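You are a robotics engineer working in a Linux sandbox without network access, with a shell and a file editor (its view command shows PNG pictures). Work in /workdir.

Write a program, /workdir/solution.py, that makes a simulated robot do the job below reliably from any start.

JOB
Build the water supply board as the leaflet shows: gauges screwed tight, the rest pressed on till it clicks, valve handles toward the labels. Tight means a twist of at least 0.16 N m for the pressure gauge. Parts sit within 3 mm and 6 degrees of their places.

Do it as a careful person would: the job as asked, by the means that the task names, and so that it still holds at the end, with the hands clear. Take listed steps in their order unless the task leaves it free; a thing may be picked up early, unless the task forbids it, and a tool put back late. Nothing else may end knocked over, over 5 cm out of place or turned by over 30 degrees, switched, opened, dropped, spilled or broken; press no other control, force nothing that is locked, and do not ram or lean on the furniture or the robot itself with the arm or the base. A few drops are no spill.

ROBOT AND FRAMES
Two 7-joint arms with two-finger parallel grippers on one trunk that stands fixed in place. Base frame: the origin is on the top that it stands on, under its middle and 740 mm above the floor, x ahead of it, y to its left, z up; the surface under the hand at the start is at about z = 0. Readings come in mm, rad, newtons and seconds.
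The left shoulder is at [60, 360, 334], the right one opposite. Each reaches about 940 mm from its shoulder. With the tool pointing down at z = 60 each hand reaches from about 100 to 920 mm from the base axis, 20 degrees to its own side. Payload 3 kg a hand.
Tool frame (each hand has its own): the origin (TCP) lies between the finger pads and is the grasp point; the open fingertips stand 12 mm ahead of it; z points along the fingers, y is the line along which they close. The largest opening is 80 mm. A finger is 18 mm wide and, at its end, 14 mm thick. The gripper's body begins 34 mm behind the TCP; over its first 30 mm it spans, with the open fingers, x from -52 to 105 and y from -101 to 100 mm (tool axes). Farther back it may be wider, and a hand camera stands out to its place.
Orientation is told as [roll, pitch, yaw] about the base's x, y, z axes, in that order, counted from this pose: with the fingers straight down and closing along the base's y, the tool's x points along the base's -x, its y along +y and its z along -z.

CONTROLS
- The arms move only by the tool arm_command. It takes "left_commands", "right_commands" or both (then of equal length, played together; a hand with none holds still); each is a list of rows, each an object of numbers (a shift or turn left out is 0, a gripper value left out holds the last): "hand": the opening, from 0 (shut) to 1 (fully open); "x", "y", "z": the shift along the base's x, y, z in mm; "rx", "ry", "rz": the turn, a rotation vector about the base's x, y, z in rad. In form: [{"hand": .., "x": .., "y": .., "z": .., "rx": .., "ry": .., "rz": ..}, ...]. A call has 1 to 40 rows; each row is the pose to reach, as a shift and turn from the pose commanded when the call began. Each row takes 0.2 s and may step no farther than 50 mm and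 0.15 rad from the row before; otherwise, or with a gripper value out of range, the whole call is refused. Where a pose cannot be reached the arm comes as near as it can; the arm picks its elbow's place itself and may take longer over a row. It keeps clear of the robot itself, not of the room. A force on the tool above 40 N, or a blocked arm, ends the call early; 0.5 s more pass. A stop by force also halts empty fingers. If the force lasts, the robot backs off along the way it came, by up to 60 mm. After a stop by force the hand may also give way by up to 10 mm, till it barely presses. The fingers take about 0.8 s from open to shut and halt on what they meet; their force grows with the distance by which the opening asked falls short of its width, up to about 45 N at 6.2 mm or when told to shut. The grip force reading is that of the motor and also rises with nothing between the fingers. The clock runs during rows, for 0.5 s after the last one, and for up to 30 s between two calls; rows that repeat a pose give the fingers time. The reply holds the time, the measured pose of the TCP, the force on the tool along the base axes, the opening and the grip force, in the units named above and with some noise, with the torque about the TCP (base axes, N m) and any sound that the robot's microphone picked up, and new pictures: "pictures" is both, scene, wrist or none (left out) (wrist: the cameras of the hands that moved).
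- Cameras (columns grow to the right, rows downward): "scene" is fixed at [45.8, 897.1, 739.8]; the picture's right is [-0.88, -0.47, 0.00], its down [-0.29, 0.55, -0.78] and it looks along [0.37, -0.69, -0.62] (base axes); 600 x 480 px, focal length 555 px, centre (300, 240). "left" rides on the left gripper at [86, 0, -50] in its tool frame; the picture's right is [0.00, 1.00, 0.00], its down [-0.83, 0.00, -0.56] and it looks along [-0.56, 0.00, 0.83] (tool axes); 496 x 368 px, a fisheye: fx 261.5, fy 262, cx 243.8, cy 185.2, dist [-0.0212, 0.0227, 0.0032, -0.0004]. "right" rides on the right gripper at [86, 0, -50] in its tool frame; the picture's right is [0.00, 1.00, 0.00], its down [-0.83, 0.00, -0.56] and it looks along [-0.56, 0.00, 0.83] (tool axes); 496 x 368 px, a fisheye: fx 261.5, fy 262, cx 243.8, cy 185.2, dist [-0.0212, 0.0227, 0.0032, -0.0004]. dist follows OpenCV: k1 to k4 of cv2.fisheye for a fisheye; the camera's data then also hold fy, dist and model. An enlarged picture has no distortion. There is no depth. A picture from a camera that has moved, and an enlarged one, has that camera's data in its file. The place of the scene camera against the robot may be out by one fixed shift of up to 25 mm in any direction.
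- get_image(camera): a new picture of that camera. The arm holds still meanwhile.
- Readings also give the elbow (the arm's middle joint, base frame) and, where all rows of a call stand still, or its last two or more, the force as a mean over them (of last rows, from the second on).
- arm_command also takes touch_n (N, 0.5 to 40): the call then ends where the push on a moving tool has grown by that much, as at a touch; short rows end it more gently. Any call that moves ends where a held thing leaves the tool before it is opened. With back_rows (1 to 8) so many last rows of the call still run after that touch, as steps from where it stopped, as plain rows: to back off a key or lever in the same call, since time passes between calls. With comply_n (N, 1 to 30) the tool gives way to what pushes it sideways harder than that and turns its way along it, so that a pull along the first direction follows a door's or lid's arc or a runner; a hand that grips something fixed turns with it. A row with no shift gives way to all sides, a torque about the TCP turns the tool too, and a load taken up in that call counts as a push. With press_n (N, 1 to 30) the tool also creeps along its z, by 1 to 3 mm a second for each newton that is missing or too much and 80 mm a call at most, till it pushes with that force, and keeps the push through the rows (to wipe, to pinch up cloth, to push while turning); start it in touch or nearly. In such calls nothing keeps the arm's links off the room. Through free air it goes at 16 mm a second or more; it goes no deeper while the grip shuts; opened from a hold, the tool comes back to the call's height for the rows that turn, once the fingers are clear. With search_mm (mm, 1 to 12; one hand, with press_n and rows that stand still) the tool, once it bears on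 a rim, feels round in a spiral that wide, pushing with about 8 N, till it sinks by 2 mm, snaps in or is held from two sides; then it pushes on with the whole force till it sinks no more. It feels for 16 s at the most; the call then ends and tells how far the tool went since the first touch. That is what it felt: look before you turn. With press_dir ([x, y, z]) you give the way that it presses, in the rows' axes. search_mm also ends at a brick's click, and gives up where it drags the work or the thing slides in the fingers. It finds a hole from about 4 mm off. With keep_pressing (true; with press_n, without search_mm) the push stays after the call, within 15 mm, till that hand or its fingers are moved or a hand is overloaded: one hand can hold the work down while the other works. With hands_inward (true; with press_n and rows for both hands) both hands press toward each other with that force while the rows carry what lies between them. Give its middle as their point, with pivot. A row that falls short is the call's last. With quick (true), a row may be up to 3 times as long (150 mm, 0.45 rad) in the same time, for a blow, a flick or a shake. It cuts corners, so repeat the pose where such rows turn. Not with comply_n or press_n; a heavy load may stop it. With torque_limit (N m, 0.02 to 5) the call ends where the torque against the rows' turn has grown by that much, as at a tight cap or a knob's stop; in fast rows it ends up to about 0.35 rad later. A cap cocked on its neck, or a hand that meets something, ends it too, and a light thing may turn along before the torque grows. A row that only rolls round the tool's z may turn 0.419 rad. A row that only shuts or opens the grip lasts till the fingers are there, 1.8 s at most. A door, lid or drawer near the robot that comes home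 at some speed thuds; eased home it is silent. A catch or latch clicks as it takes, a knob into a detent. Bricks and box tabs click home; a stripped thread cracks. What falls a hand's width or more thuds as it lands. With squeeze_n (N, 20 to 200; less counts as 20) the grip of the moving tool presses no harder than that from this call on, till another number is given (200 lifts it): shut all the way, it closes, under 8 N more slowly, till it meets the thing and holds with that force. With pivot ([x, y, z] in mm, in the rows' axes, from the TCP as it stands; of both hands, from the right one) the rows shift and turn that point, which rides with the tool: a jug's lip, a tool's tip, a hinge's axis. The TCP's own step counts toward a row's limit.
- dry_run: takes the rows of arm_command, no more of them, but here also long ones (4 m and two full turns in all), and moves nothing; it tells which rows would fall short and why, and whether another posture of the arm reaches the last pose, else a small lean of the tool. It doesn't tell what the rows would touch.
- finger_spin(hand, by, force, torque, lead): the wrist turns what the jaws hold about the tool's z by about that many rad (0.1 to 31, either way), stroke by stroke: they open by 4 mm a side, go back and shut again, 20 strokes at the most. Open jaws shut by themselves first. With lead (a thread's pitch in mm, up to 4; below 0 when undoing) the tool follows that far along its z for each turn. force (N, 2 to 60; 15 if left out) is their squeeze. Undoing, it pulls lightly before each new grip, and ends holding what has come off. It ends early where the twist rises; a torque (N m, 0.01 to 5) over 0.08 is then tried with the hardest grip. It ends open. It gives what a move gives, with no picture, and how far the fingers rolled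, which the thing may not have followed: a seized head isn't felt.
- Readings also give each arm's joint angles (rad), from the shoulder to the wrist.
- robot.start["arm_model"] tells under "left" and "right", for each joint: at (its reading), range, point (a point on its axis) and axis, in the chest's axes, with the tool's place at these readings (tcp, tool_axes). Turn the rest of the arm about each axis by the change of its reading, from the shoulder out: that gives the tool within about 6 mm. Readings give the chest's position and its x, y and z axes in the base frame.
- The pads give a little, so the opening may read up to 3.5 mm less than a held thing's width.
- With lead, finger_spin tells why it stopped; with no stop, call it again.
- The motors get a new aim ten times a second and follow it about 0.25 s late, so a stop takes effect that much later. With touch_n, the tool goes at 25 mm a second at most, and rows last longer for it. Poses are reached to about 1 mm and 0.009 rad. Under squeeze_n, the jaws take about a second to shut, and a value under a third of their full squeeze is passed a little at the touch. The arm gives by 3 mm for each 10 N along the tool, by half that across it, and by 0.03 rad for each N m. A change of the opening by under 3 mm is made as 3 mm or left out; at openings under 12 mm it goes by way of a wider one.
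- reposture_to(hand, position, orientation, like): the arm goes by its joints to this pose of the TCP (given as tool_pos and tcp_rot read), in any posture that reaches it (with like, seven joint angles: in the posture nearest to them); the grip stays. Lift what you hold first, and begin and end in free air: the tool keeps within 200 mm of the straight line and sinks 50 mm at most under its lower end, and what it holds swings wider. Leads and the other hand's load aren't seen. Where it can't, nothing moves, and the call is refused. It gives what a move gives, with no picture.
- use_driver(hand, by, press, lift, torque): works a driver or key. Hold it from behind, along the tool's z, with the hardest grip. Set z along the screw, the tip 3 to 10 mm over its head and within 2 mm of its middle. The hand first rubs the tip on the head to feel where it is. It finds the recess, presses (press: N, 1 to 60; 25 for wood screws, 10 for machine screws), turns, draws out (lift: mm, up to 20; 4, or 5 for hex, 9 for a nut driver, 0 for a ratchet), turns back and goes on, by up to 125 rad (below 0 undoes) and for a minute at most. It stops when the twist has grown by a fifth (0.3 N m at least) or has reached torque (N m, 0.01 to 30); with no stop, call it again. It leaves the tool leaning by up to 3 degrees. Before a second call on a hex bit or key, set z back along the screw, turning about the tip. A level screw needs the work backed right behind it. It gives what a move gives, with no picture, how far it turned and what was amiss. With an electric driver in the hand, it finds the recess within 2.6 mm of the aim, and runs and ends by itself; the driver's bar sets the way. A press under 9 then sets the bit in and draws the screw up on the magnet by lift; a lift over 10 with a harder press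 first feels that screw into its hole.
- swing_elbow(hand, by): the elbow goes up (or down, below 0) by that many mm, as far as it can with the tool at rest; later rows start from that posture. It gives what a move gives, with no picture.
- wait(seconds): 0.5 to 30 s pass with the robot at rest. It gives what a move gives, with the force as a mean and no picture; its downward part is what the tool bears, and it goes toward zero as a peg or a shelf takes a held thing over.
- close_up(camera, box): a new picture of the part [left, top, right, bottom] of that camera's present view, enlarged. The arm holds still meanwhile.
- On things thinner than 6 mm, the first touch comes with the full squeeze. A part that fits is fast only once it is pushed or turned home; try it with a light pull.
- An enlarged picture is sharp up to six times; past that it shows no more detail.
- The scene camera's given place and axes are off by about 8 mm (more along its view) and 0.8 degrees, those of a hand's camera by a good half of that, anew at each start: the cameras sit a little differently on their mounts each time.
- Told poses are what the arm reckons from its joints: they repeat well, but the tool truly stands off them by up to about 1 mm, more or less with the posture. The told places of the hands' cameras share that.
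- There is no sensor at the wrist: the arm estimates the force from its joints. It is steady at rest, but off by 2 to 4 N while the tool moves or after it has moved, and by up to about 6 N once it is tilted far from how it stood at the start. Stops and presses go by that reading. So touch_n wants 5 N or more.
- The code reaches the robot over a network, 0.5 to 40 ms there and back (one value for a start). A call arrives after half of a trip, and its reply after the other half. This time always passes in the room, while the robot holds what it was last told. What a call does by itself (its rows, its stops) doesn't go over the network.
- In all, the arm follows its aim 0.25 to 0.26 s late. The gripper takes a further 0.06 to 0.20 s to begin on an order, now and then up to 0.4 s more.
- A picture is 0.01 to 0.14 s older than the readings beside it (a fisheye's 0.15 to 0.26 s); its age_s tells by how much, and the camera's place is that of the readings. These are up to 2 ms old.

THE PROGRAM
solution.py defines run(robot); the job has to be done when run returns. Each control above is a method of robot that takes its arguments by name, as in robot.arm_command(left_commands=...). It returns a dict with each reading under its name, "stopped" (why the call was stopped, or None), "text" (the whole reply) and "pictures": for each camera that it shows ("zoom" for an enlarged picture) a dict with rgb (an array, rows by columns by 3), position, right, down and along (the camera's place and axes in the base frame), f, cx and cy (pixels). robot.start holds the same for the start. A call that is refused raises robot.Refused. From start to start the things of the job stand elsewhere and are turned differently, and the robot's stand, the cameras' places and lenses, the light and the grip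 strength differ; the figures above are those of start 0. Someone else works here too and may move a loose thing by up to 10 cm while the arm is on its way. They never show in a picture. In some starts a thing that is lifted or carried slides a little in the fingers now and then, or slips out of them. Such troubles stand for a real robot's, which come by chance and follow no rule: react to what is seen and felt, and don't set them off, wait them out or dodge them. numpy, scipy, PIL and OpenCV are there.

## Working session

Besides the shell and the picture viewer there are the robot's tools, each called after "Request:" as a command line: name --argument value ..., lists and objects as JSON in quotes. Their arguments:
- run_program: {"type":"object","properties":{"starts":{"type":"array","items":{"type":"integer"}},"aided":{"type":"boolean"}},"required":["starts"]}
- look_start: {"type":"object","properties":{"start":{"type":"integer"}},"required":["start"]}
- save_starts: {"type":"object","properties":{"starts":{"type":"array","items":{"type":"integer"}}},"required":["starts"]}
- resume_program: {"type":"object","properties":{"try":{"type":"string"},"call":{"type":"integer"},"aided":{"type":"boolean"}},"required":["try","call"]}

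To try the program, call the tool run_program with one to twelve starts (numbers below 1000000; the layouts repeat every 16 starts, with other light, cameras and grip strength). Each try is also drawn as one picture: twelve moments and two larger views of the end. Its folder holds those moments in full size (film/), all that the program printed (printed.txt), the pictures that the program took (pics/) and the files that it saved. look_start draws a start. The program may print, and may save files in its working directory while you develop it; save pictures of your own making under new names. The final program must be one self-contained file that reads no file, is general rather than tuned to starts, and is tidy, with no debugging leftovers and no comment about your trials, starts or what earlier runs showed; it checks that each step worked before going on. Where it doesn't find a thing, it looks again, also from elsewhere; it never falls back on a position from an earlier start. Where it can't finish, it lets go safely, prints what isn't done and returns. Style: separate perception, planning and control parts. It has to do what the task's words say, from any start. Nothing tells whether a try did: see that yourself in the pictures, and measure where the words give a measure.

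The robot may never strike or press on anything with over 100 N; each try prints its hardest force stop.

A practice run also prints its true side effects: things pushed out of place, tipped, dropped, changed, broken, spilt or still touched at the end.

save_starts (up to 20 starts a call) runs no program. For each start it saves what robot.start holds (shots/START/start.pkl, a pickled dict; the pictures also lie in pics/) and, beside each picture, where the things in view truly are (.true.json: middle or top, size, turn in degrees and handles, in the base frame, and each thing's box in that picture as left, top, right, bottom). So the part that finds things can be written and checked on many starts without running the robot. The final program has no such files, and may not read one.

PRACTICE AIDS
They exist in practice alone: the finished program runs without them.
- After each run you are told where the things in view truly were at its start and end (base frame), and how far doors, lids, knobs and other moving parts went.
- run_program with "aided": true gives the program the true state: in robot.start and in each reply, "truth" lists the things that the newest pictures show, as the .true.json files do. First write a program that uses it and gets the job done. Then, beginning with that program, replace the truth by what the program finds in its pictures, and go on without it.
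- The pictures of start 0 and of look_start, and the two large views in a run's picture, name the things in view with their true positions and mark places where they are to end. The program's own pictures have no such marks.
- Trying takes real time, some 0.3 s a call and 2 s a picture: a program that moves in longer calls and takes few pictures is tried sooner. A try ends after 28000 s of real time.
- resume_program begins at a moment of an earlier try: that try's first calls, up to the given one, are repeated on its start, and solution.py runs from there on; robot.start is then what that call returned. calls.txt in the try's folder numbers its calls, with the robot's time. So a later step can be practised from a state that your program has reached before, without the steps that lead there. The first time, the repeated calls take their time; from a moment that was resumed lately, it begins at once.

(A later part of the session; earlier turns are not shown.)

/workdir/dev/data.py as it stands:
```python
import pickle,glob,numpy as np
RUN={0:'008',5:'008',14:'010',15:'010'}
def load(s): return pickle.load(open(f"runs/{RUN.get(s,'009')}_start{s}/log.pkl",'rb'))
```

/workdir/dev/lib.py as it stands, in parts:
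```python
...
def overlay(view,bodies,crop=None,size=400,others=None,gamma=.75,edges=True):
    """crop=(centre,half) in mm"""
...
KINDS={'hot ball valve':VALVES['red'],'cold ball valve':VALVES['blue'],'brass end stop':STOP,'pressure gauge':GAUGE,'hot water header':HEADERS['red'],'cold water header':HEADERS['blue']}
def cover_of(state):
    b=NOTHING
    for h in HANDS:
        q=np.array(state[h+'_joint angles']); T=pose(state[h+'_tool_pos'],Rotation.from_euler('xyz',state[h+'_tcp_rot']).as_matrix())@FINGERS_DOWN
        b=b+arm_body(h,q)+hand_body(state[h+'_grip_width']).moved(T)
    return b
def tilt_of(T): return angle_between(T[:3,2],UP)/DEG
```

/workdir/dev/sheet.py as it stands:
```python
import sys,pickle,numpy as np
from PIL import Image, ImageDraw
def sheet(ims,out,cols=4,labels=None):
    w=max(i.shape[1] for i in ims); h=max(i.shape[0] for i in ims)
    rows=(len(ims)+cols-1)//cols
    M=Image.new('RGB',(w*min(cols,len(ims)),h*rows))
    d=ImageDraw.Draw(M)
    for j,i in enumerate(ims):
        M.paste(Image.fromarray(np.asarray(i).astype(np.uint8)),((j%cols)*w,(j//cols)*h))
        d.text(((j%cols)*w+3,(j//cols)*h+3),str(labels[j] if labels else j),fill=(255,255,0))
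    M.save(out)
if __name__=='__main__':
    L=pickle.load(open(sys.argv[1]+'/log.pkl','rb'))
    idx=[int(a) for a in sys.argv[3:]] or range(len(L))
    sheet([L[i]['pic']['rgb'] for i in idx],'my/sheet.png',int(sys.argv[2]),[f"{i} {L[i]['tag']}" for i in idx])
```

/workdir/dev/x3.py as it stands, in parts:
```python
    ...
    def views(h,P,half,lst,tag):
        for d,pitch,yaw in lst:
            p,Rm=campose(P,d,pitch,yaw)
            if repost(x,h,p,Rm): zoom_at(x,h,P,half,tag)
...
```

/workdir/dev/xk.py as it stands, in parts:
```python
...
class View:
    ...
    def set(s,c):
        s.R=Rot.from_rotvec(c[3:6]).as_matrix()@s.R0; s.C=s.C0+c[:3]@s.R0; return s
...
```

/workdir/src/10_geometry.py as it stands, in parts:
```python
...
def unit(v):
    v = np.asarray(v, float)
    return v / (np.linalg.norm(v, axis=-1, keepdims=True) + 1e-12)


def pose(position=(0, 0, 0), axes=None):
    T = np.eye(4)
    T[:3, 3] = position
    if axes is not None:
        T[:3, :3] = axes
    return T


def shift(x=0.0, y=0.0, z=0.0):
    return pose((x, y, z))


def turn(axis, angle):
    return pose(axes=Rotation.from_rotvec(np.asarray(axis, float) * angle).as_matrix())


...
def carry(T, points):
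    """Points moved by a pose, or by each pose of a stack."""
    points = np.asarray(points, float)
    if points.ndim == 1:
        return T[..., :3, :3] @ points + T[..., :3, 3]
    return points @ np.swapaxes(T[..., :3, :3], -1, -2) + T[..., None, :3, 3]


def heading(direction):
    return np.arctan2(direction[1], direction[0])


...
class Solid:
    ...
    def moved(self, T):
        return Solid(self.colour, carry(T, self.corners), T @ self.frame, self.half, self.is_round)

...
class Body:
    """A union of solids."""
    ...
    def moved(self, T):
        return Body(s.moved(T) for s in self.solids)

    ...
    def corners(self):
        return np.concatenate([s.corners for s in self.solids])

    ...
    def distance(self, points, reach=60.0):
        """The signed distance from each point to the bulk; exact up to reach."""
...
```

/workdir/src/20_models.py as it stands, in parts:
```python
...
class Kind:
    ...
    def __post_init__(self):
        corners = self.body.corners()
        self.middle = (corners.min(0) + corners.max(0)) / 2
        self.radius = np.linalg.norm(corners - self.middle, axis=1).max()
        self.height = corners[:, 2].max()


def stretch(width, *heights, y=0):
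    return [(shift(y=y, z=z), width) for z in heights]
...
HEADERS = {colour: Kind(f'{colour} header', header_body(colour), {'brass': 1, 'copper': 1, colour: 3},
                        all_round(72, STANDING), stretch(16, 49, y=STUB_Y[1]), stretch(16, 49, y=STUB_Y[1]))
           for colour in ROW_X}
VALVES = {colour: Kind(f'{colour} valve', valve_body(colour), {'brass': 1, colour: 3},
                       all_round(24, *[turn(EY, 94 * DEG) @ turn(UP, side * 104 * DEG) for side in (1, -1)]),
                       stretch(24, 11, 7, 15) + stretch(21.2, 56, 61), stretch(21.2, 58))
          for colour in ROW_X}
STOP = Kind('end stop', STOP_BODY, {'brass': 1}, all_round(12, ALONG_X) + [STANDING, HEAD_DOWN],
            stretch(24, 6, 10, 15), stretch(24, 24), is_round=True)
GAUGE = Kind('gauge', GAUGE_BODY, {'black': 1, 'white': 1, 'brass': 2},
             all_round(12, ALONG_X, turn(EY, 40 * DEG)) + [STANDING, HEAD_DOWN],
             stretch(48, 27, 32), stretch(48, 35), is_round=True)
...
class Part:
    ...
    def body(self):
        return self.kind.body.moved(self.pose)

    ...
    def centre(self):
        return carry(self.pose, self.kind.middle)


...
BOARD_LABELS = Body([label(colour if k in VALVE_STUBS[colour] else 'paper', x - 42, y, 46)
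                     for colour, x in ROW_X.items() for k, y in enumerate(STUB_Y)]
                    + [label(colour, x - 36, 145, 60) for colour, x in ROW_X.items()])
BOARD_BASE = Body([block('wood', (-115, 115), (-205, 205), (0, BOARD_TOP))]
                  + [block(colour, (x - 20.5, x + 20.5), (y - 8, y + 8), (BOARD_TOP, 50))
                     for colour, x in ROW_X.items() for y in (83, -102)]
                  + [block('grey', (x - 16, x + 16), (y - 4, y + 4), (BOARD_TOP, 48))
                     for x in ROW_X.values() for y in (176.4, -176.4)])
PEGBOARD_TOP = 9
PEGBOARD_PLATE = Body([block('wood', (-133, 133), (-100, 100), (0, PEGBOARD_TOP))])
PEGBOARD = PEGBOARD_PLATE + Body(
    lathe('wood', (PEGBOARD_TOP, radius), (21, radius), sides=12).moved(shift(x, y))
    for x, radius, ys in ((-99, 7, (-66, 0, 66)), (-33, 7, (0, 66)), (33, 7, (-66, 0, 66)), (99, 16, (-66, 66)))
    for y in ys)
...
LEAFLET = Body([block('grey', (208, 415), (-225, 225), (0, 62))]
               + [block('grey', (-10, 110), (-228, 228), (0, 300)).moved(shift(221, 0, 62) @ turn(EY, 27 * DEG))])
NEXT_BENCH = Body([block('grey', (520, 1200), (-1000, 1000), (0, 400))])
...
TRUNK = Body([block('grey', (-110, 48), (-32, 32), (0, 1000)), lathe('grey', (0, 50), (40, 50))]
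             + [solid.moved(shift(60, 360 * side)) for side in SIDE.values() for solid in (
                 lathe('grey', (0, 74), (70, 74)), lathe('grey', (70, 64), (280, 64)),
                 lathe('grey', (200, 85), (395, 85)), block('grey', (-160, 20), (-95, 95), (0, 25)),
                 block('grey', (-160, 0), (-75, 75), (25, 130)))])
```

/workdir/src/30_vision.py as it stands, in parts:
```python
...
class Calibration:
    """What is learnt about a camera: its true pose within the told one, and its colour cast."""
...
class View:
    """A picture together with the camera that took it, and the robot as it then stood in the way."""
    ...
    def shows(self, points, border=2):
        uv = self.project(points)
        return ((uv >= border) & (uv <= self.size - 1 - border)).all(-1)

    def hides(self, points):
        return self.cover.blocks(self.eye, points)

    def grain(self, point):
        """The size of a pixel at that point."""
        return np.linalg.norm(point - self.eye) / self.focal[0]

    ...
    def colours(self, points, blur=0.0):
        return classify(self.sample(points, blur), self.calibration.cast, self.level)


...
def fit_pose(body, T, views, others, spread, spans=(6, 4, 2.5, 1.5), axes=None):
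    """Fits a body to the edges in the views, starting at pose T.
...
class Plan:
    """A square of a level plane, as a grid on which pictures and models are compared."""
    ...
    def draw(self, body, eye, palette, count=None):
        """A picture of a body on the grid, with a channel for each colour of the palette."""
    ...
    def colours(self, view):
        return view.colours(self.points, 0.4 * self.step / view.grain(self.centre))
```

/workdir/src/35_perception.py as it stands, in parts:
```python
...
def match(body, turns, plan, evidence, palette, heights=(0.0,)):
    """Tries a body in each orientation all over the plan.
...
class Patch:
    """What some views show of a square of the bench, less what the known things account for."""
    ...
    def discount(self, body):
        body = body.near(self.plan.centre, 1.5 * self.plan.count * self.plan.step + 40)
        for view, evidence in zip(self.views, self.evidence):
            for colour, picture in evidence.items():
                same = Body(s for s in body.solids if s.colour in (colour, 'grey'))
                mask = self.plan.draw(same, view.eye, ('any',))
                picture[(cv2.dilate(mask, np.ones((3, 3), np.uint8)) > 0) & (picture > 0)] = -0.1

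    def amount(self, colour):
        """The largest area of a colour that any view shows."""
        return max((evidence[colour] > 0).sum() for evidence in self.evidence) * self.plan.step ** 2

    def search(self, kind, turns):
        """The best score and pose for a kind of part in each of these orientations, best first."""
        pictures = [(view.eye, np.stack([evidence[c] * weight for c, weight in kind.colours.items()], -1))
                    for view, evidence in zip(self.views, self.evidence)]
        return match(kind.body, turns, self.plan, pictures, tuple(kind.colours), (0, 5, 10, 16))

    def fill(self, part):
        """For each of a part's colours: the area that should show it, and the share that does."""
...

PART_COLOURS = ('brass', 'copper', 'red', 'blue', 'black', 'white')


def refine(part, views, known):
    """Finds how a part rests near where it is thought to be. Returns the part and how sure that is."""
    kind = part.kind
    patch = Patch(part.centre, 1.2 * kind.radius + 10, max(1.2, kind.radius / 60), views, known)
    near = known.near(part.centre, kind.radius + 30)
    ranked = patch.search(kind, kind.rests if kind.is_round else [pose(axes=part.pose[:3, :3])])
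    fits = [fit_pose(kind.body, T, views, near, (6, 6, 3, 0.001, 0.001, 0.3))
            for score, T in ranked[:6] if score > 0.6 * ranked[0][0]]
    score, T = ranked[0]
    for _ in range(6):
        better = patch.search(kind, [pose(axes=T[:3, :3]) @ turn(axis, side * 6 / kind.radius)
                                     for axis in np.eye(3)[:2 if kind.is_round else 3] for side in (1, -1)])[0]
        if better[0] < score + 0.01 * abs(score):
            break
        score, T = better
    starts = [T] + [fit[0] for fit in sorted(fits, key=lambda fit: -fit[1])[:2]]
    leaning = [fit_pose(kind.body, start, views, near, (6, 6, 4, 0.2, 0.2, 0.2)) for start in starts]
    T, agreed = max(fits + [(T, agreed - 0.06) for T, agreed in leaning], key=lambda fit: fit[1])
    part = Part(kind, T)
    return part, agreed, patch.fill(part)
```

```bash
cd /workdir; python - <<'E'
s=open('src/35_perception.py').read()
a=s.index("def refine(")
s=s[:a]+'''def refine(part, views, known):
    """Finds how a part rests near where it is thought to be. Returns None if the views don't bear it out."""
    kind = part.kind
    patch = Patch(part.centre, 1.2 * kind.radius + 10, max(1.2, kind.radius / 60), views, known)
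    near = known.near(part.centre, kind.radius + 30)
    ranked = patch.search(kind, kind.rests if kind.is_round else [pose(axes=part.pose[:3, :3])])
    if ranked[0][0] <= 0:
        return None
    fits = [fit_pose(kind.body, T, views, near, (6, 6, 3, 0.001, 0.001, 0.3))
            for score, T in ranked[:5] if score > 0.6 * ranked[0][0]]
    score, T = ranked[0]
    for _ in range(6):
        better = patch.search(kind, [pose(axes=T[:3, :3]) @ turn(axis, side * 6 / kind.radius)
                                     for axis in np.eye(3)[:2 if kind.is_round else 3] for side in (1, -1)])[0]
        if better[0] < 1.01 * score:
            break
        score, T = better
    starts = [T, max(fits, key=lambda fit: fit[1])[0]]
    leaning = [fit_pose(kind.body, start, views, near, (6, 6, 4, 0.2, 0.2, 0.2)) for start in starts]
    T, agreed = max(fits + [(T, agreed - 0.06) for T, agreed in leaning], key=lambda fit: fit[1])
    part = Part(kind, T)
    part.dbg = agreed, patch.fill(part)
    return part if agreed > 0.3 and patch.confirms(part) else None


def clear_views(centre, half, views, count):
    """The views that show a square of the bench best."""
    points = Plan(centre, half, half / 3).points

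    def merit(view):
        share = np.mean(view.shows(points) & ~view.hides(points))
        return share ** 2 * unit(view.eye - centre)[2] ** 3 / view.grain(centre)

    ranked = sorted(((merit(view), k) for k, view in enumerate(views)), reverse=True)
    return [views[k] for value, k in ranked[:count] if value > 0.2 * ranked[0][0]]


def find_parts(centre, half, views, known, kinds):
    """The parts of these kinds whose middles lie in a square of the bench."""
    reach = max(kind.radius for kind in kinds)
    patch = Patch(centre, half + reach, max(2.0, reach / 45), views, known)
    found = []
    for kind in kinds:
        for _ in range(5):
            if any(patch.amount(colour) < area for colour, area in kind.needs.items()):
                break
            score, T = patch.search(kind, kind.rests)[0]
            if score < kind.least_score:
                break
            rough = Part(kind, T)
            part = refine(rough, clear_views(rough.centre, 0.7 * kind.radius, views, 3), known)
            if part:
                known += part.body
                found.append(part)
            elif kind is not STOP:
                patch.forget(rough, set(kind.colours) - {'brass'})
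                continue
            patch.discount((part or rough).body)
    return [part for part in found if np.abs(part.centre - centre)[:2].max() < half + 10]


def find_pegboard(board, views, known):
    """The pose of the pegboard, from its wood, or None."""
    plan = Plan(carry(board, (0, 0, PEGBOARD_TOP)), 650, 5)
    total, count = 0, 1e-3
    for view in views:
        weight = view.shows(plan.points) & ~view.hides(plan.points) & (unit(view.eye - plan.points)[..., 2] > 0.7)
        seen = plan.colours(view)
        total, count = total + weight * (seen['wood'] + seen['brass'] - 0.5), count + weight
    evidence = (total / count * (known.distance(plan.points) > 3))[..., None].astype(np.float32)
    turns = [pose(axes=board[:3, :3]) @ turn(UP, yaw) for yaw in np.arange(-90, 90, 4) * DEG]
    score, T = match(PEGBOARD_PLATE, turns, plan, [(plan.centre + 1e5 * UP, evidence)], ('wood',))[0]
    if score < 8000:
        return None
    return fit_pose(PEGBOARD_PLATE, shift(z=-T[2, 3]) @ T, clear_views(T[:3, 3], 130, views, 3), known,
                    (10, 10, 0.01, 1e-4, 1e-4, 0.1), (10, 6, 4, 3))[0]
'''
s=s.replace('''        body = body.near(self.plan.centre, 1.5 * self.plan.count * self.plan.step + 40)
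        for view, evidence in zip(self.views, self.evidence):
            for colour, picture in evidence.items():
                same = Body(s for s in body.solids if s.colour in (colour, 'grey'))
                mask = self.plan.draw(same, view.eye, ('any',))
                picture[(cv2.dilate(mask, np.ones((3, 3), np.uint8)) > 0) & (picture > 0)] = -0.1
''','''        body = body.near(self.plan.centre, 1.5 * self.plan.count * self.plan.step + 40)
        for view, evidence in zip(self.views, self.evidence):
            masks = self.plan.draw(body, view.eye, ('any',) + PART_COLOURS[:3]), self.plan.draw(body, view.eye, PART_COLOURS[3:])
            masks = cv2.dilate(np.concatenate(masks, -1), np.ones((3, 3), np.uint8)) > 0
            for k, colour in enumerate(PART_COLOURS):
                evidence[colour][masks[..., k + 1] & (evidence[colour] > 0)] = -0.1

    def forget(self, part, colours):
        for view, evidence in zip(self.views, self.evidence):
            mask = cv2.dilate(self.plan.draw(part.body, view.eye, ('any',)), np.ones((3, 3), np.uint8)) > 0
            for colour in colours:
                evidence[colour][mask] = -0.5
''')
s=s.replace('''

PART_COLOURS =''','''
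    def confirms(self, part):
        areas, shares = self.fill(part)
        return bool(np.all((shares > 0.4) | (areas < 60)) and np.average(shares, weights=areas) > 0.6)


PART_COLOURS =''')
open('src/35_perception.py','w').write(s)
s=open('src/20_models.py').read()
s=s.replace('''        self.height = corners[:, 2].max()
''','''        self.height = corners[:, 2].max()
        self.needs = {c: 80 for c in self.colours if 'gauge' not in self.name}
        self.least_score = {'e':100,'g':300}.get(self.name[0],300 if 'valve' in self.name else 2000)
''')
open('src/20_models.py','w').write(s)
E
cat > dev/t_p2.py <<'E'
exec(open('/workdir/dev/lib.py').read())
C=pickle.load(open('my/cal.pkl','rb'))
def truth_of(L):
    seen={}
    for e in L:
        for t in e['truth'] or []:
            if t['name'] in KINDS and not any(n==t['name'] and np.linalg.norm(np.array(c)-t['centre'])<6 for n,c in seen): seen[(t['name'],tuple(t['centre']))]=t
    return list(seen.values())
for s in map(int,sys.argv[1:]):
    L=load(s); B,cc=C[s]; cal={h:Calibration(*cc[h]) for h in cc}; t0=time.time()
    stand=(LEAFLET+NEXT_BENCH).moved(B)+TRUNK
    V=[View(e['pic'],cal[e['cam']],cover_of(e['state'])+stand) for e in L if e['tag']=='survey']
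    known=(BOARD_BASE+BOARD_LABELS).moved(B)
    P=find_pegboard(B,V,known+stand); t1=time.time()
    tp=[t for e in L for t in e['truth'] or [] if 'peg' in t['name']]
    print(s,'peg',P[:2,3]-(tp[0]['centre'][:2] if tp else 0),round(heading(P[:3,0])/DEG-(tp[0]['yaw']+90 if tp else 0),1),round(t1-t0,1))
    known+=PEGBOARD.moved(P); found=[]
    for half,kinds,tiles in ((200,list(HEADERS.values()),[(x,y) for x in(-170,230) for y in(-400,0,400)]),(100,[*VALVES.values(),GAUGE,STOP],[(x,y) for x in(-270,-70,130,330) for y in range(-500,501,200)])):
        for x,y in tiles:
            c=carry(B,(x,y,18.)); vs=clear_views(c,half,V,3)
            if not vs: continue
            for p in find_parts(c,half,vs,known,kinds): found.append(p); known+=p.body
    T=truth_of(L); errs=[]
    for p in found:
        d=[np.linalg.norm(p.centre-t['centre']) if KINDS[t['name']] is p.kind else 1e3 for t in T]
        if T and min(d)<15: t=T.pop(int(np.argmin(d))); errs.append(f"{min(d):.0f}/{abs(tilt_of(p.pose)-t['tilt']):.0f}")
        else: print('   extra',p.kind.name,p.centre.round(),round(tilt_of(p.pose)),p.dbg)
    for t in T: print('   missed',t['name'],t['centre'],t['tilt'])
    print('  ',' '.join(errs),round(time.time()-t1,1),flush=True)
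E
export OMP_NUM_THREADS=1 OPENBLAS_NUM_THREADS=1; python dev/t_p2.py 0 1 2 3 > my/a.txt 2>&1 & python dev/t_p2.py 4 5 6 7 > my/b.txt 2>&1; wait; cat my/a.txt my/b.txt
```

```text
0 peg [1.97 2.84] -0.5 1.9
   extra end stop [ 233. -302.   19.] 90 (np.float64(0.5291667732472075), (array([703.2]), array([0.93])))
   extra end stop [ 305. -362.   23.] 90 (np.float64(0.6407412121601772), (array([764.16]), array([0.86])))
   extra end stop [ 256. -301.   18.] 0 (np.float64(0.5546179769375841), (array([690.24]), array([0.85])))
   extra end stop [ 308. -295.   14.] 90 (np.float64(0.48357286876017597), (array([766.08]), array([0.76])))
   extra end stop [ 433. -281.   13.] 90 (np.float64(0.4349343869804969), (array([782.4]), array([0.76])))
   extra end stop [ 374. -288.   18.] 90 (np.float64(0.4281414275101446), (array([744.48]), array([0.72])))
   extra end stop [ 496. -275.   13.] 90 (np.float64(0.42863040587885004), (array([847.2]), array([0.69])))
   extra end stop [ 578. -439.   17.] 90 (np.float64(0.6900663427179832), (array([944.16]), array([0.85])))
   missed cold water header [452.0, -402.0, 32.0] 0
   missed hot water header [364.0, -288.0, 32.0] 0
   3/0 1/0 2/2 3/90 5/79 2/0 3/0 6/0 8/7 1/0 115.1
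1 peg [-0.85  2.85] -0.2 2.0
   extra end stop [166. 283.  12.] 90 (np.float64(0.4127795081393503), (array([897.6]), array([0.71])))
   extra end stop [ 21. 201.  13.] 90 (np.float64(0.4853829204567418), (array([789.84]), array([0.77])))
   extra end stop [ 176. -450.   18.] 84 (np.float64(0.6083610969488429), (array([847.2]), array([0.9])))
   extra end stop [ 253. -368.   18.] 90 (np.float64(0.5323442775941991), (array([687.36]), array([0.89])))
   extra end stop [ 301. -371.   12.] 90 (np.float64(0.42396221604666195), (array([771.36]), array([0.7])))
   extra end stop [184. 305.  16.] 90 (np.float64(0.4994800671900407), (array([800.16]), array([0.64])))
   extra gauge [ 418. -400.   25.] 90 (np.float64(0.3596751127380565), (array([1282.56,   32.64,  329.76]), array([0.62, 0.  , 0.78])))
   extra end stop [ 464. -439.   17.] 90 (np.float64(0.71616614623539), (array([785.76]), array([0.89])))
   extra end stop [ 516. -394.   17.] 90 (np.float64(0.7267352227437125), (array([830.4]), array([0.71])))
   extra end stop [ 473. -389.   24.] 90 (np.float64(0.6619227357279025), (array([804.96]), array([0.65])))
   extra end stop [ 373. -379.   14.] 90 (np.float64(0.45422209918148976), (array([769.44]), array([0.62])))
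   missed cold water header [306.0, -447.0, 32.0] 0
   missed hot water header [359.0, -379.0, 32.0] 0
   missed pressure gauge [179.0, 29.0, 24.0] 91
   missed cold ball valve [20.0, 190.0, 15.0] 94
   missed cold ball valve [177.0, 283.0, 15.0] 94
   missed brass end stop [347.0, 171.0, 21.0] 90
   4/0 5/1 7/0 5/71 4/90 4/0 109.4
2 peg [-1.26  0.08] -0.7 2.0
   extra end stop [ 113. -548.   17.] 90 (np.float64(0.853839563729988), (array([787.68]), array([0.95])))
   extra gauge [  96. -475.   25.] 90 (np.float64(0.3120854892759026), (array([1427.76,    0.72,  395.28]), array([0.61, 0.  , 0.76])))
   extra end stop [96. 86. 12.] 90 (np.float64(0.6891846048686714), (array([859.68]), array([0.86])))
   extra end stop [ 308. -611.   13.] 90 (np.float64(0.4738212128251812), (array([846.24]), array([0.8])))
   extra end stop [ 248. -592.   12.] 90 (np.float64(0.5102440806894531), (array([839.04]), array([0.81])))
   extra end stop [ 190. -573.   12.] 90 (np.float64(0.4653398061959172), (array([840.48]), array([0.77])))
   extra end stop [ 139. -556.   12.] 90 (np.float64(0.5031974952964753), (array([762.24]), array([0.68])))
   extra end stop [ 116. -488.   24.] 90 (np.float64(0.5737616607884402), (array([942.72]), array([0.76])))
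   extra end stop [ 193. -478.   17.] 0 (np.float64(0.5228293322282661), (array([719.52]), array([0.64])))
   extra end stop [ 293. -465.   12.] 90 (np.float64(0.43547387462829845), (array([777.6]), array([0.67])))
   extra end stop [ 251. -471.   15.] 0 (np.float64(0.4657293305957873), (array([684.48]), array([0.62])))
   extra end stop [234.  80.  17.] 90 (np.float64(0.5255204635192228), (array([810.24]), array([0.91])))
   extra end stop [ 389. -637.   12.] 90 (np.float64(0.5384306697294586), (array([756.48]), array([0.92])))
   extra end stop [ 368. -630.   12.] 90 (np.float64(0.5658280899648227), (array([799.2]), array([0.81])))
   extra end stop [ 382. -453.   17.] 72 (np.float64(0.5871343039413195), (array([813.6]), array([0.97])))
   missed cold water header [264.0, -597.0, 32.0] 0
   missed hot water header [229.0, -475.0, 32.0] 0
   missed pressure gauge [415.0, 180.0, 31.0] 0
   missed cold ball valve [86.0, 75.0, 15.0] 94
   missed cold ball valve [239.0, 70.0, 24.0] 83
   2/0 1/6 1/80 5/5 8/81 2/7 5/69 113.5
3 peg [-1.77  0.5 ] -0.3 1.9
   extra end stop [ 178. -517.   21.] 90 (np.float64(0.5378927555155065), (array([713.76]), array([0.92])))
   extra end stop [ 199. -518.   23.] 90 (np.float64(0.5687295432663836), (array([735.84]), array([0.76])))
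   extra end stop [ 253. -525.   17.] 73 (np.float64(0.4158407983928847), (array([866.88]), array([0.72])))
   extra end stop [ 315. -532.   14.] 90 (np.float64(0.3981452500180234), (array([791.04]), array([0.69])))
   extra end stop [ 435. -544.   12.] 90 (np.float64(0.40419076628516476), (array([750.72]), array([0.73])))
   extra end stop [ 378. -537.   25.] 180 (np.float64(0.4609383382195368), (array([244.32]), array([0.88])))
   extra end stop [ 479. -431.   17.] 90 (np.float64(0.5234888293259687), (array([733.44]), array([0.96])))
   extra end stop [ 479. -406.   16.] 90 (np.float64(0.610053302178875), (array([739.68]), array([0.85])))
   extra end stop [ 480. -358.   12.] 90 (np.float64(0.512329525987893), (array([771.36]), array([0.77])))
   extra end stop [ 481. -158.   11.] 90 (np.float64(0.4792888726831559), (array([864.]), array([0.64])))
   extra end stop [ 480. -299.   12.] 90 (np.float64(0.47123183155102794), (array([781.44]), array([0.66])))
   extra end stop [ 481. -221.   10.] 90 (np.float64(0.4579385860300217), (array([762.24]), array([0.62])))
   extra end stop [483. 219.  22.] 90 (np.float64(0.5196589455141998), (array([818.88]), array([0.95])))
   extra end stop [485. 198.  18.] 90 (np.float64(0.6667919571499685), (array([777.6]), array([0.69])))
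   missed cold water header [308.0, -532.0, 32.0] 0
   missed hot water header [479.0, -299.0, 32.0] 0
   missed pressure gauge [424.0, 240.0, 31.0] 0
   missed cold ball valve [492.0, 209.0, 24.0] 94
   2/0 3/0 5/90 2/0 4/83 2/0 6/5 1/0 116.5
4 peg [-0.04  0.38] -0.4 1.9
   extra end stop [ 134. -604.   11.] 90 (np.float64(0.6364728300711989), (array([942.72]), array([0.92])))
   extra end stop [161. 167.  28.] 6 (np.float64(0.6438455145835802), (array([688.32]), array([0.72])))
   extra end stop [ 205. -579.   11.] 90 (np.float64(0.48939651268632844), (array([876.48]), array([0.67])))
   extra end stop [ 266. -558.   12.] 90 (np.float64(0.44386613402691305), (array([833.76]), array([0.68])))
   extra end stop [ 322. -539.   12.] 90 (np.float64(0.4415405317022569), (array([803.04]), array([0.67])))
   extra end stop [ 212. -431.   16.] 83 (np.float64(0.6655369657075827), (array([831.84]), array([0.92])))
   extra end stop [ 237. -428.   16.] 90 (np.float64(0.7195671604220554), (array([806.4]), array([0.66])))
   extra end stop [ 361. -415.   12.] 90 (np.float64(0.4596592222075473), (array([780.48]), array([0.64])))
   extra end stop [ 407. -510.   21.] 90 (np.float64(0.6020944965093229), (array([762.24]), array([0.9])))
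   extra end stop [ 502. -403.   11.] 90 (np.float64(0.570732008835337), (array([792.96]), array([0.77])))
   extra end stop [ 460. -406.   18.] 90 (np.float64(0.49561778918230237), (array([784.8]), array([0.63])))
   extra end stop [ 401. -412.   16.] 0 (np.float64(0.42283403422804233), (array([589.44]), array([0.64])))
   extra end stop [463.  53.  25.] 71 (np.float64(0.501576515172526), (array([810.72]), array([0.79])))
   extra end stop [429. 244.  20.] 90 (np.float64(0.5617252160520362), (array([805.92]), array([0.88])))
   extra end stop [402. 258.  17.] 90 (np.float64(0.5243935922853021), (array([794.88]), array([0.77])))
   missed cold water header [259.0, -560.0, 32.0] 0
   missed hot water header [344.0, -418.0, 32.0] 0
   missed pressure gauge [457.0, -265.0, 22.0] 0
   missed cold ball valve [407.0, 246.0, 24.0] 94
   missed cold ball valve [477.0, 57.0, 19.0] 111
   missed brass end stop [159.0, 165.0, 12.0] 90
   missed brass end stop [89.0, 0.0, 12.0] 90
   3/0 2/0 9/5 4/1 3/0 107.0
5 peg [-0.83  1.57] -0.3 1.9
   extra end stop [ 146. -223.   14.] 90 (np.float64(0.6876577541057844), (array([828.72]), array([0.78])))
   extra end stop [133. 453.  21.] 0 (np.float64(0.5826313749914994), (array([796.8]), array([0.91])))
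   extra end stop [ 266. -318.   21.] 90 (np.float64(0.5776199102763621), (array([745.92]), array([0.92])))
   extra end stop [ 286. -325.   25.] 4 (np.float64(0.5796107659706327), (array([666.72]), array([0.76])))
   extra end stop [ 348. -345.   13.] 90 (np.float64(0.4675167232126969), (array([755.04]), array([0.64])))
   extra end stop [ 351. -196.   11.] 90 (np.float64(0.4047466853332687), (array([781.44]), array([0.75])))
   extra end stop [ 225. -212.   13.] 90 (np.float64(0.517186966547349), (array([823.68]), array([0.7])))
   extra end stop [ 288. -204.   11.] 90 (np.float64(0.43776436166922067), (array([746.88]), array([0.7])))
   extra end stop [ 186. -218.   14.] 90 (np.float64(0.5552968908017738), (array([856.32]), array([0.61])))
   extra end stop [343. 569.  15.] 90 (np.float64(0.6004774242991259), (array([864.48]), array([0.87])))
   extra end stop [ 535. -408.   22.] 90 (np.float64(0.6308999860623923), (array([687.36]), array([0.69])))
   extra end stop [ 420. -185.   24.] 90 (np.float64(0.3524248651572463), (array([883.68]), array([0.98])))
   extra end stop [ 436. -185.   15.] 90 (np.float64(0.8517381461713394), (array([835.2]), array([0.71])))
   extra end stop [ 404. -187.   14.] 90 (np.float64(0.4474645395279877), (array([692.64]), array([0.65])))
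   extra end stop [ 368. -192.   14.] 90 (np.float64(0.452760926587286), (array([830.4]), array([0.63])))
   extra end stop [428. 602.  13.] 90 (np.float64(0.46384889034769045), (array([899.52]), array([0.86])))
   extra gauge [647. 348.  24.] 90 (np.float64(0.31154012733472686), (array([1789.92,    0.  ,  463.68]), array([0.69, 0.  , 0.82])))
   missed cold water header [388.0, -358.0, 32.0] 0
   missed hot water header [303.0, -201.0, 32.0] 0
   missed cold ball valve [132.0, 461.0, 15.0] 94
   missed cold ball valve [350.0, 580.0, 15.0] 94
   missed cold ball valve [433.0, 614.0, 15.0] 94
   missed brass end stop [652.0, 360.0, 12.0] 90
   4/0 2/1 4/3 3/90 3/1 2/0 116.8
6 peg [-1.15 -0.3 ] 0.6 1.9
   extra end stop [ 111. -508.   29.] 90 (np.float64(0.5718519677221808), (array([961.92]), array([0.94])))
   extra end stop [ 167. -518.   18.] 90 (np.float64(0.49079958369700455), (array([845.76]), array([0.69])))
   extra end stop [ 234. -528.   19.] 70 (np.float64(0.45927486857340466), (array([892.32]), array([0.72])))
   extra end stop [ 294. -538.   20.] 55 (np.float64(0.46518523136942097), (array([827.52]), array([0.72])))
   extra end stop [ 353. -547.   19.] 90 (np.float64(0.5529602306629259), (array([823.2]), array([0.66])))
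   extra end stop [179. 119.  12.] 90 (np.float64(0.5869262010007419), (array([770.4]), array([0.89])))
   extra end stop [ 377. -552.   21.] 90 (np.float64(0.6619882126490637), (array([789.12]), array([0.83])))
   extra end stop [ 435. -423.   12.] 90 (np.float64(0.6456918555133656), (array([756.48]), array([0.96])))
   extra end stop [ 454. -341.   11.] 90 (np.float64(0.43830395158764124), (array([782.4]), array([0.68])))
   extra end stop [ 501. -139.   11.] 90 (np.float64(0.5770133976564038), (array([877.44]), array([0.93])))
   extra end stop [ 468. -279.   10.] 90 (np.float64(0.4182082332210328), (array([780.48]), array([0.71])))
   extra end stop [ 482. -217.   10.] 90 (np.float64(0.4283256034848353), (array([818.88]), array([0.69])))
   extra end stop [ 495. -164.    9.] 90 (np.float64(0.5752830576986734), (array([850.56]), array([0.63])))
   extra end stop [480.  98.  23.] 90 (np.float64(0.640435181701559), (array([940.8]), array([0.78])))
   extra end stop [490. 121.  17.] 90 (np.float64(0.49216429325754324), (array([887.52]), array([0.71])))
   missed cold water header [223.0, -528.0, 32.0] 0
   missed hot water header [470.0, -267.0, 32.0] 0
   missed pressure gauge [398.0, 413.0, 22.0] 0
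   missed cold ball valve [482.0, 115.0, 15.0] 94
   missed brass end stop [602.0, 337.0, 12.0] 90
   missed cold ball valve [177.0, 128.0, 15.0] 94
   missed brass end stop [137.0, 243.0, 12.0] 90
   3/0 4/90 3/0 4/2 2/0 111.2
7 peg [1.55 1.29] 0.3 2.1
   extra end stop [153. 242.  10.] 90 (np.float64(0.42389835818159594), (array([863.04]), array([0.86])))
   extra end stop [ 192. -433.   23.] 90 (np.float64(0.6490425107109089), (array([712.32]), array([0.86])))
   extra end stop [ 211. -430.   26.] 0 (np.float64(0.5981782412559427), (array([701.76]), array([0.73])))
   extra end stop [ 300. -267.   17.] 90 (np.float64(0.6239387346320568), (array([747.84]), array([0.71])))
   extra end stop [ 327. -408.   12.] 90 (np.float64(0.4254962472720053), (array([792.96]), array([0.67])))
   extra end stop [ 474. -381.   18.] 90 (np.float64(0.49391892313101393), (array([803.52]), array([0.73])))
   extra end stop [ 509. -280.   13.] 90 (np.float64(0.35657604480063737), (array([850.56]), array([0.65])))
   extra end stop [ 560. -284.   21.] 0 (np.float64(0.34064912336642456), (array([793.44]), array([0.69])))
   extra end stop [ 432. -278.   12.] 90 (np.float64(0.3324060106705315), (array([785.76]), array([0.66])))
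   extra end stop [474. 125.  12.] 90 (np.float64(0.4838475037451629), (array([848.16]), array([0.85])))
   extra end stop [397. 220.  18.] 90 (np.float64(0.5196093610540123), (array([875.04]), array([0.92])))
   extra end stop [411. 367.  21.] 90 (np.float64(0.4919773116063633), (array([761.76]), array([0.91])))
   extra end stop [ 589. -283.   12.] 90 (np.float64(0.5866870195987204), (array([699.12]), array([0.89])))
   missed cold water header [318.0, -410.0, 32.0] 0
   missed hot water header [454.0, -276.0, 32.0] 0
   missed pressure gauge [374.0, 306.0, 31.0] 0
   missed cold ball valve [402.0, 368.0, 25.0] 87
   missed cold ball valve [467.0, 121.0, 19.0] 80
   missed cold ball valve [387.0, 229.0, 23.0] 101
   missed hot ball valve [146.0, 242.0, 15.0] 94
   missed brass end stop [289.0, 525.0, 12.0] 90
   2/0 2/0 4/0 1/0 148.8
```

```bash
cd /workdir; cat > dev/t_p3.py <<'E'
exec(open('/workdir/dev/lib.py').read())
import cProfile,pstats
C=pickle.load(open('my/cal.pkl','rb'))
s=0
L=load(s); B,cc=C[s]; cal={h:Calibration(*cc[h]) for h in cc}; t0=time.time()
stand=(LEAFLET+NEXT_BENCH).moved(B)+TRUNK
V=[View(e['pic'],cal[e['cam']],cover_of(e['state'])+stand) for e in L if e['tag']=='survey']
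known=(BOARD_BASE+BOARD_LABELS).moved(B)
c=np.array([400,-350,18.]); vs=clear_views(c,200,V,3)
pr=cProfile.Profile(); pr.enable()
patch=Patch(c,375,4,vs,known); ims=[]
for k in HEADERS.values():
    sc,T=patch.search(k,k.rests)[0]; p=Part(k,T); print(sc,p.centre,patch.fill(p),[patch.amount(c) for c in k.colours])
    r=refine(p,vs,known); T,ag=fit_pose(k.body,T,vs,NOTHING,(6,6,3,.001,.001,.3)); print(r,ag,Part(k,T).centre,patch.fill(Part(k,T)))
    ims.append(overlay(vs[0],[k.body.moved(T)],(p.centre,190),900))
pr.disable(); pstats.Stats(pr).sort_stats('tottime').print_stats(8)
sheet(ims,'my/o.png',2)
E
export OMP_NUM_THREADS=1 OPENBLAS_NUM_THREADS=1; python dev/t_p3.py | cut -c1-170 | grep -v '^$'
```

```text
465.0599365234375 [ 364. -290.   32.] (array([8736.01, 2405.34,  570.67]), array([0.52, 0.26, 0.77])) [np.int64(10416), np.int64(4256), np.int64(1200)]
None 0.5347231891014036 [ 364.35 -287.12   31.55] (array([8762.67, 2458.67,  528.01]), array([0.56, 0.26, 0.83]))
4.0952399186621605e-13 [  36. -442.   37.] (array([1429.34,    0.01,   16.01]), array([0., 0., 0.])) [np.int64(10416), np.int64(4256), np.int64(816)]
None 0.0 [  36. -442.   37.] (array([1429.34,    0.01,   16.01]), array([0., 0., 0.]))
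         871436 function calls (871400 primitive calls) in 12.228 seconds
   Ordered by: internal time
   List reduced from 262 to 8 due to restriction <8>
   ncalls  tottime  percall  cumtime  percall filename:lineno(function)
      528    7.500    0.014    7.500    0.014 {matchTemplate}
     2189    0.894    0.000    0.894    0.000 {remap}
     8610    0.344    0.000    0.344    0.000 /workdir/src/30_vision.py:234(cell)
      107    0.330    0.003    0.726    0.007 /workdir/src/10_geometry.py:152(blocks)
    40922    0.233    0.000    0.233    0.000 {method 'reduce' of 'numpy.ufunc' objects}
      665    0.214    0.000    0.647    0.001 /workdir/src/30_vision.py:80(outlines)
       98    0.146    0.001    1.117    0.011 /workdir/src/30_vision.py:92(outline_points)
        2    0.142    0.071    0.225    0.113 <string>:7(overlay)
```

View /workdir/my/o.png

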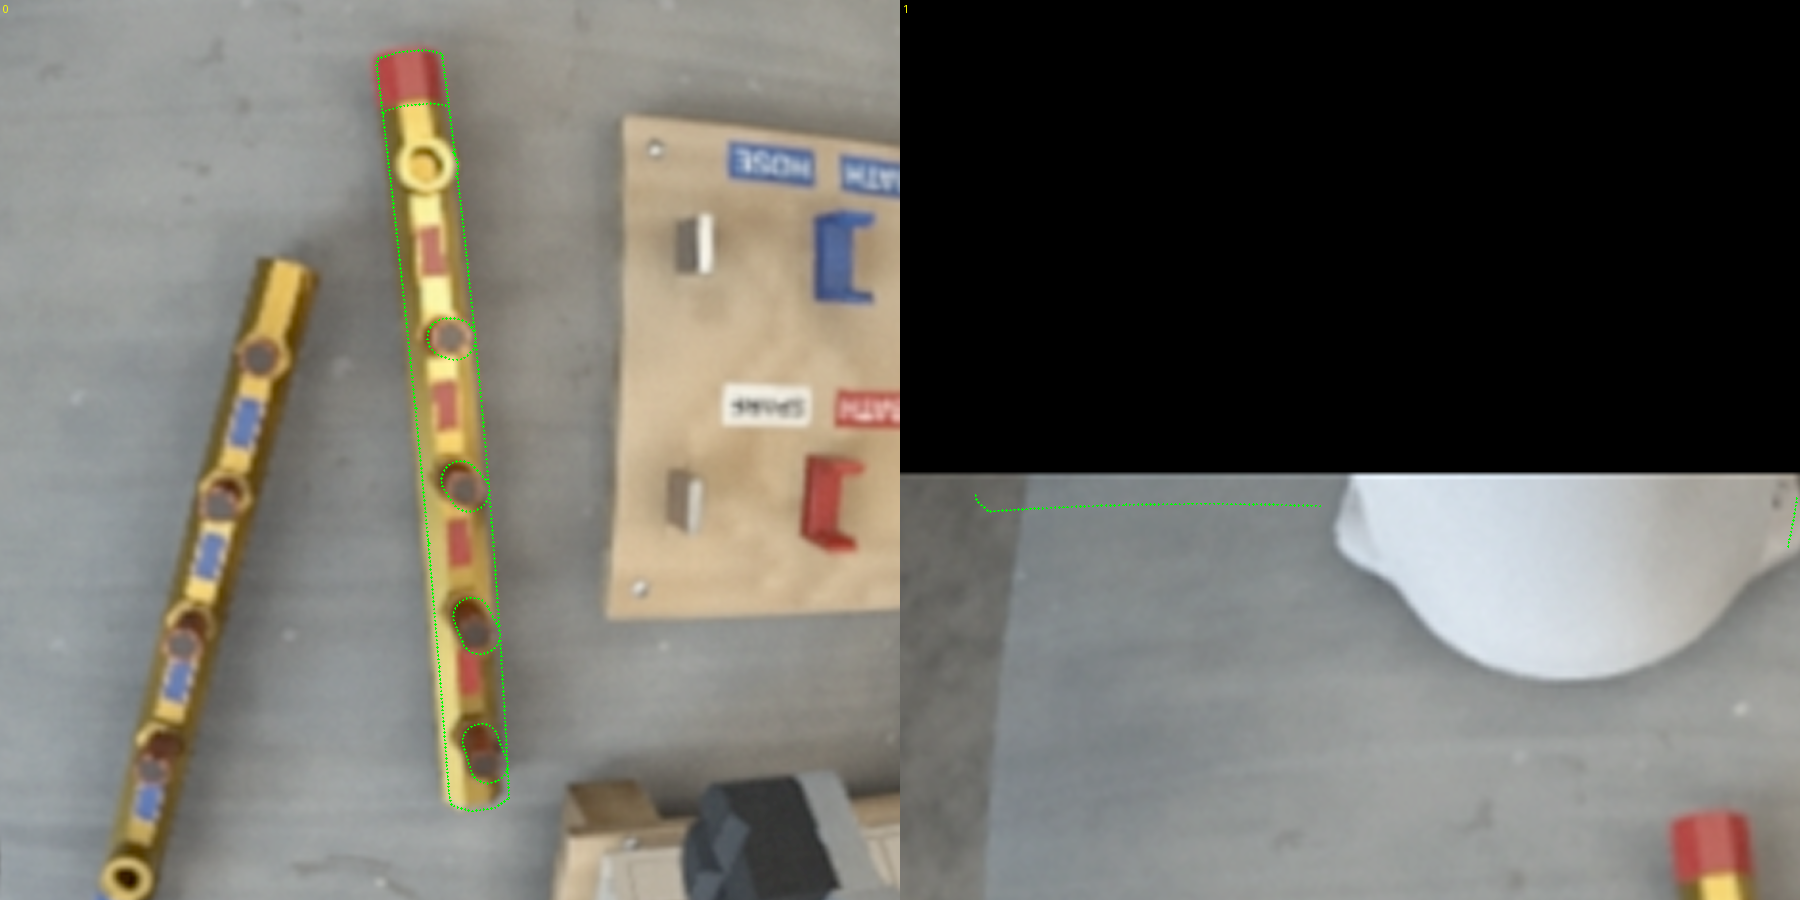

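```bash
cd /workdir; grep -h -i -A3 'dry_run' runs/01[1-9]*/calls.txt | cut -c1-260 | head -12; grep -h -i "short\|posture" runs/0*/printed.txt | cut -c1-420 | sort | uniq | head -12; head -c 1500 runs/019_start7/calls.txt | tail -c 600; grep -h -i "twist\|snap" runs/0*/printed.txt | cut -c1-500 | head -6
```

```text
8 14.0 s dry_run
9 14.9 s arm_command
10 14.9 s dry_run
11 19.7 s reposture_to
12 20.6 s arm_command
13 20.6 s dry_run
14 21.5 s arm_command
15 21.6 s dry_run
16 24.3 s reposture_to
17 25.2 s arm_command
18 25.2 s dry_run
19 26.1 s arm_command
[104, 202, 15] 0 right hand would fall short: row 1, 2 (row 1: the arm would meet the other arm; short by 57.0 mm and 0.506 rad; no clear posture reaches the last pose from here) 0.27963805198669434
[132, 461, 15] 55 {'stopped': None, 'left hand would fall short': 'row 1 (row 1: joint 2, 4 at its end (1 is at the shoulder); short by 239.0 mm and 0.489 rad; no clear posture reaches the last pose from here)', 'truth': [{'name': 'cold water header', 'centre': [318.0, -410.0, 32.0], 'size': [344.0, 28.0, 64.0], 'yaw': 10.0, 'tilt': 0, 'foot_top_z': [0.0, 64.0]}, {'name': 'hot water header', 'centre': [454.0, -276.0,
[146, 242, 15] -35 {'stopped': None, 'left hand would fall short': "row 1 (row 1: the arm would meet the robot's body; short by 261.0 mm and 0.349 rad; no clear posture reaches the last pose from here)", 'truth': [{'name': 'cold water header', 'centre': [318.0, -410.0, 32.0], 'size': [344.0, 28.0, 64.0], 'yaw': 10.0, 'tilt': 0, 'foot_top_z': [0.0, 64.0]}, {'name': 'hot water header', 'centre': [454.0, -276.0, 32.0], 
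[146, 242, 15] 0 right hand would fall short: row 1, 2 (row 1: the arm would meet the other arm; short by 80.0 mm and 0.716 rad; no clear posture reaches the last pose from here) 0.280489444732666
[146, 242, 15] 90 right hand would fall short: row 1, 2 (row 1: the arm would meet the other arm; short by 41.0 mm and 0.0 rad; no clear posture reaches the last pose from here; it does with the tool turned by [0.192, 0.192, 0.0] rad about the base axes) 0.18554091453552246
[151, 528, 35] 60 {'stopped': None, 'left hand would fall short': 'row 1 (row 1: joint 2, 4 at its end (1 is at the shoulder); short by 201.0 mm and 0.489 rad; no clear posture reaches the last pose from here; it does with the tool turned by [-0.244, -0.07, 0.0] rad about the base axes)', 'truth': [{'name': 'cold water header', 'centre': [318.0, -410.0, 32.0], 'size': [344.0, 28.0, 64.0], 'yaw': 10.0, 'tilt': 0, 'foo
[176, 285, 15] 90 right hand would fall short: row 1, 2 (row 1: the arm would meet the other arm; short by 64.0 mm and 0.0 rad; no clear posture reaches the last pose from here) 0.19434905052185059
[208, 370, 15] 0 right hand would fall short: row 1, 2 (row 1: the arm would meet the other arm; short by 170.0 mm and 0.977 rad; no clear posture reaches the last pose from here) 0.27393293380737305
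[208, 370, 15] 0 {'stopped': None, 'left hand would fall short': "row 1 (row 1: the arm would meet the robot's body; short by 191.0 mm and 0.0 rad; no clear posture reaches the last pose from here)", 'truth': [{'name': 'cold water header', 'centre': [318.0, -410.0, 32.0], 'size': [344.0, 28.0, 64.0], 'yaw': 10.0, 'tilt': 0, 'foot_top_z': [0.0, 64.0]}, {'name': 'hot water header', 'centre': [454.0, -276.0, 32.0], 'siz
[208, 370, 15] 180 right hand would fall short: row 1, 2 (row 1: the arm would meet the other arm; short by 117.0 mm and 0.681 rad; no clear posture reaches the last pose from here; it does with the tool turned by [0.192, 0.192, 0.0] rad about the base axes) 0.2389216423034668
[208, 370, 15] 180 {'stopped': None, 'left hand would fall short': "row 1 (row 1: the arm would meet the robot's body; short by 192.0 mm and 1.518 rad; no clear posture reaches the last pose from here; it does with the tool turned by [-0.192, 0.192, 0.0] rad about the base axes)", 'truth': [{'name': 'cold water header', 'centre': [318.0, -410.0, 32.0], 'size': [344.0, 28.0, 64.0], 'yaw': 10.0, 'tilt': 0, 'foot_top_z'
[250, 410, 15] 0 {'stopped': None, 'left hand would fall short': "row 1 (row 1: the arm would meet the robot's body; short by 124.0 mm and 0.0 rad; no clear posture reaches the last pose from here; it does with the tool turned by [-0.262, 0.0, 0.0] rad about the base axes)", 'truth': [{'name': 'cold water header', 'centre': [318.0, -410.0, 32.0], 'size': [344.0, 28.0, 64.0], 'yaw': 10.0, 'tilt': 0, 'foot_top_z': [0.0
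ge
22 31.2 s arm_command
23 32.3 s arm_command
24 32.3 s get_image
25 35.2 s reposture_to
26 37.0 s reposture_to
27 38.1 s arm_command
28 39.7 s arm_command
29 41.6 s arm_command
30 41.6 s get_image
31 41.6 s close_up
32 44.2 s arm_command
33 45.1 s arm_command
34 45.1 s get_image
35 45.1 s get_image
36 45.2 s close_up
37 46.8 s arm_command
38 46.8 s get_image
39 49.0 s arm_command
40 49.0 s get_image
41 69.4 s finger_spin
42 69.4 s get_image
43 100.7 s finger_spin
44 100.8 s get_image
45 131.8 s finger_spin
46 131.8 s get_image
47 145.3 s finger_spin
48 145.3 s get_image
49 145.4 s get_image
press t 28.6 p [385.6, -17.1, 79.8] rot [0.0, -0.003, 0.009] F [-14.2, -5.1, 23.5] M [-0.14, 0.02, -0.19] w 15.8 38.9 stop None {'heard': 'snap'}
spin t 145.3 p [386.1, 112.9, 98.9] rot [0.009, 0.005, 2.835] F [-0.9, 0.4, 1.1] M [-0.24, -0.26, -0.13] w 71.1 0.1 stop the twist at the wrist rose to the torque asked for {'fingers rolled': 0.017, 'strokes': 2}
spin t 158.9 p [386.3, 112.6, 99.2] rot [0.005, 0.007, 2.65] F [-1.8, 1.7, 0.6] M [-0.21, -0.21, -0.09] w 71.3 0.1 stop the twist at the wrist rose to the torque asked for {'fingers rolled': 0.035, 'strokes': 2}
spin t 174.2 p [386.3, 112.4, 99.4] rot [0.003, 0.009, 2.292] F [-0.5, 0.2, 1.3] M [-0.02, -0.09, -0.15] w 71.5 0.0 stop the twist at the wrist rose to the torque asked for {'fingers rolled': 0.279, 'strokes': 2}
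press t 269.7 p [386.3, -16.7, 115.3] rot [-0.002, 0.003, 0.002] F [-8.2, -8.8, 29.4] M [-0.12, 0.06, 0.01] w 0.0 30.7 stop None {'heard': 'snap'}
```

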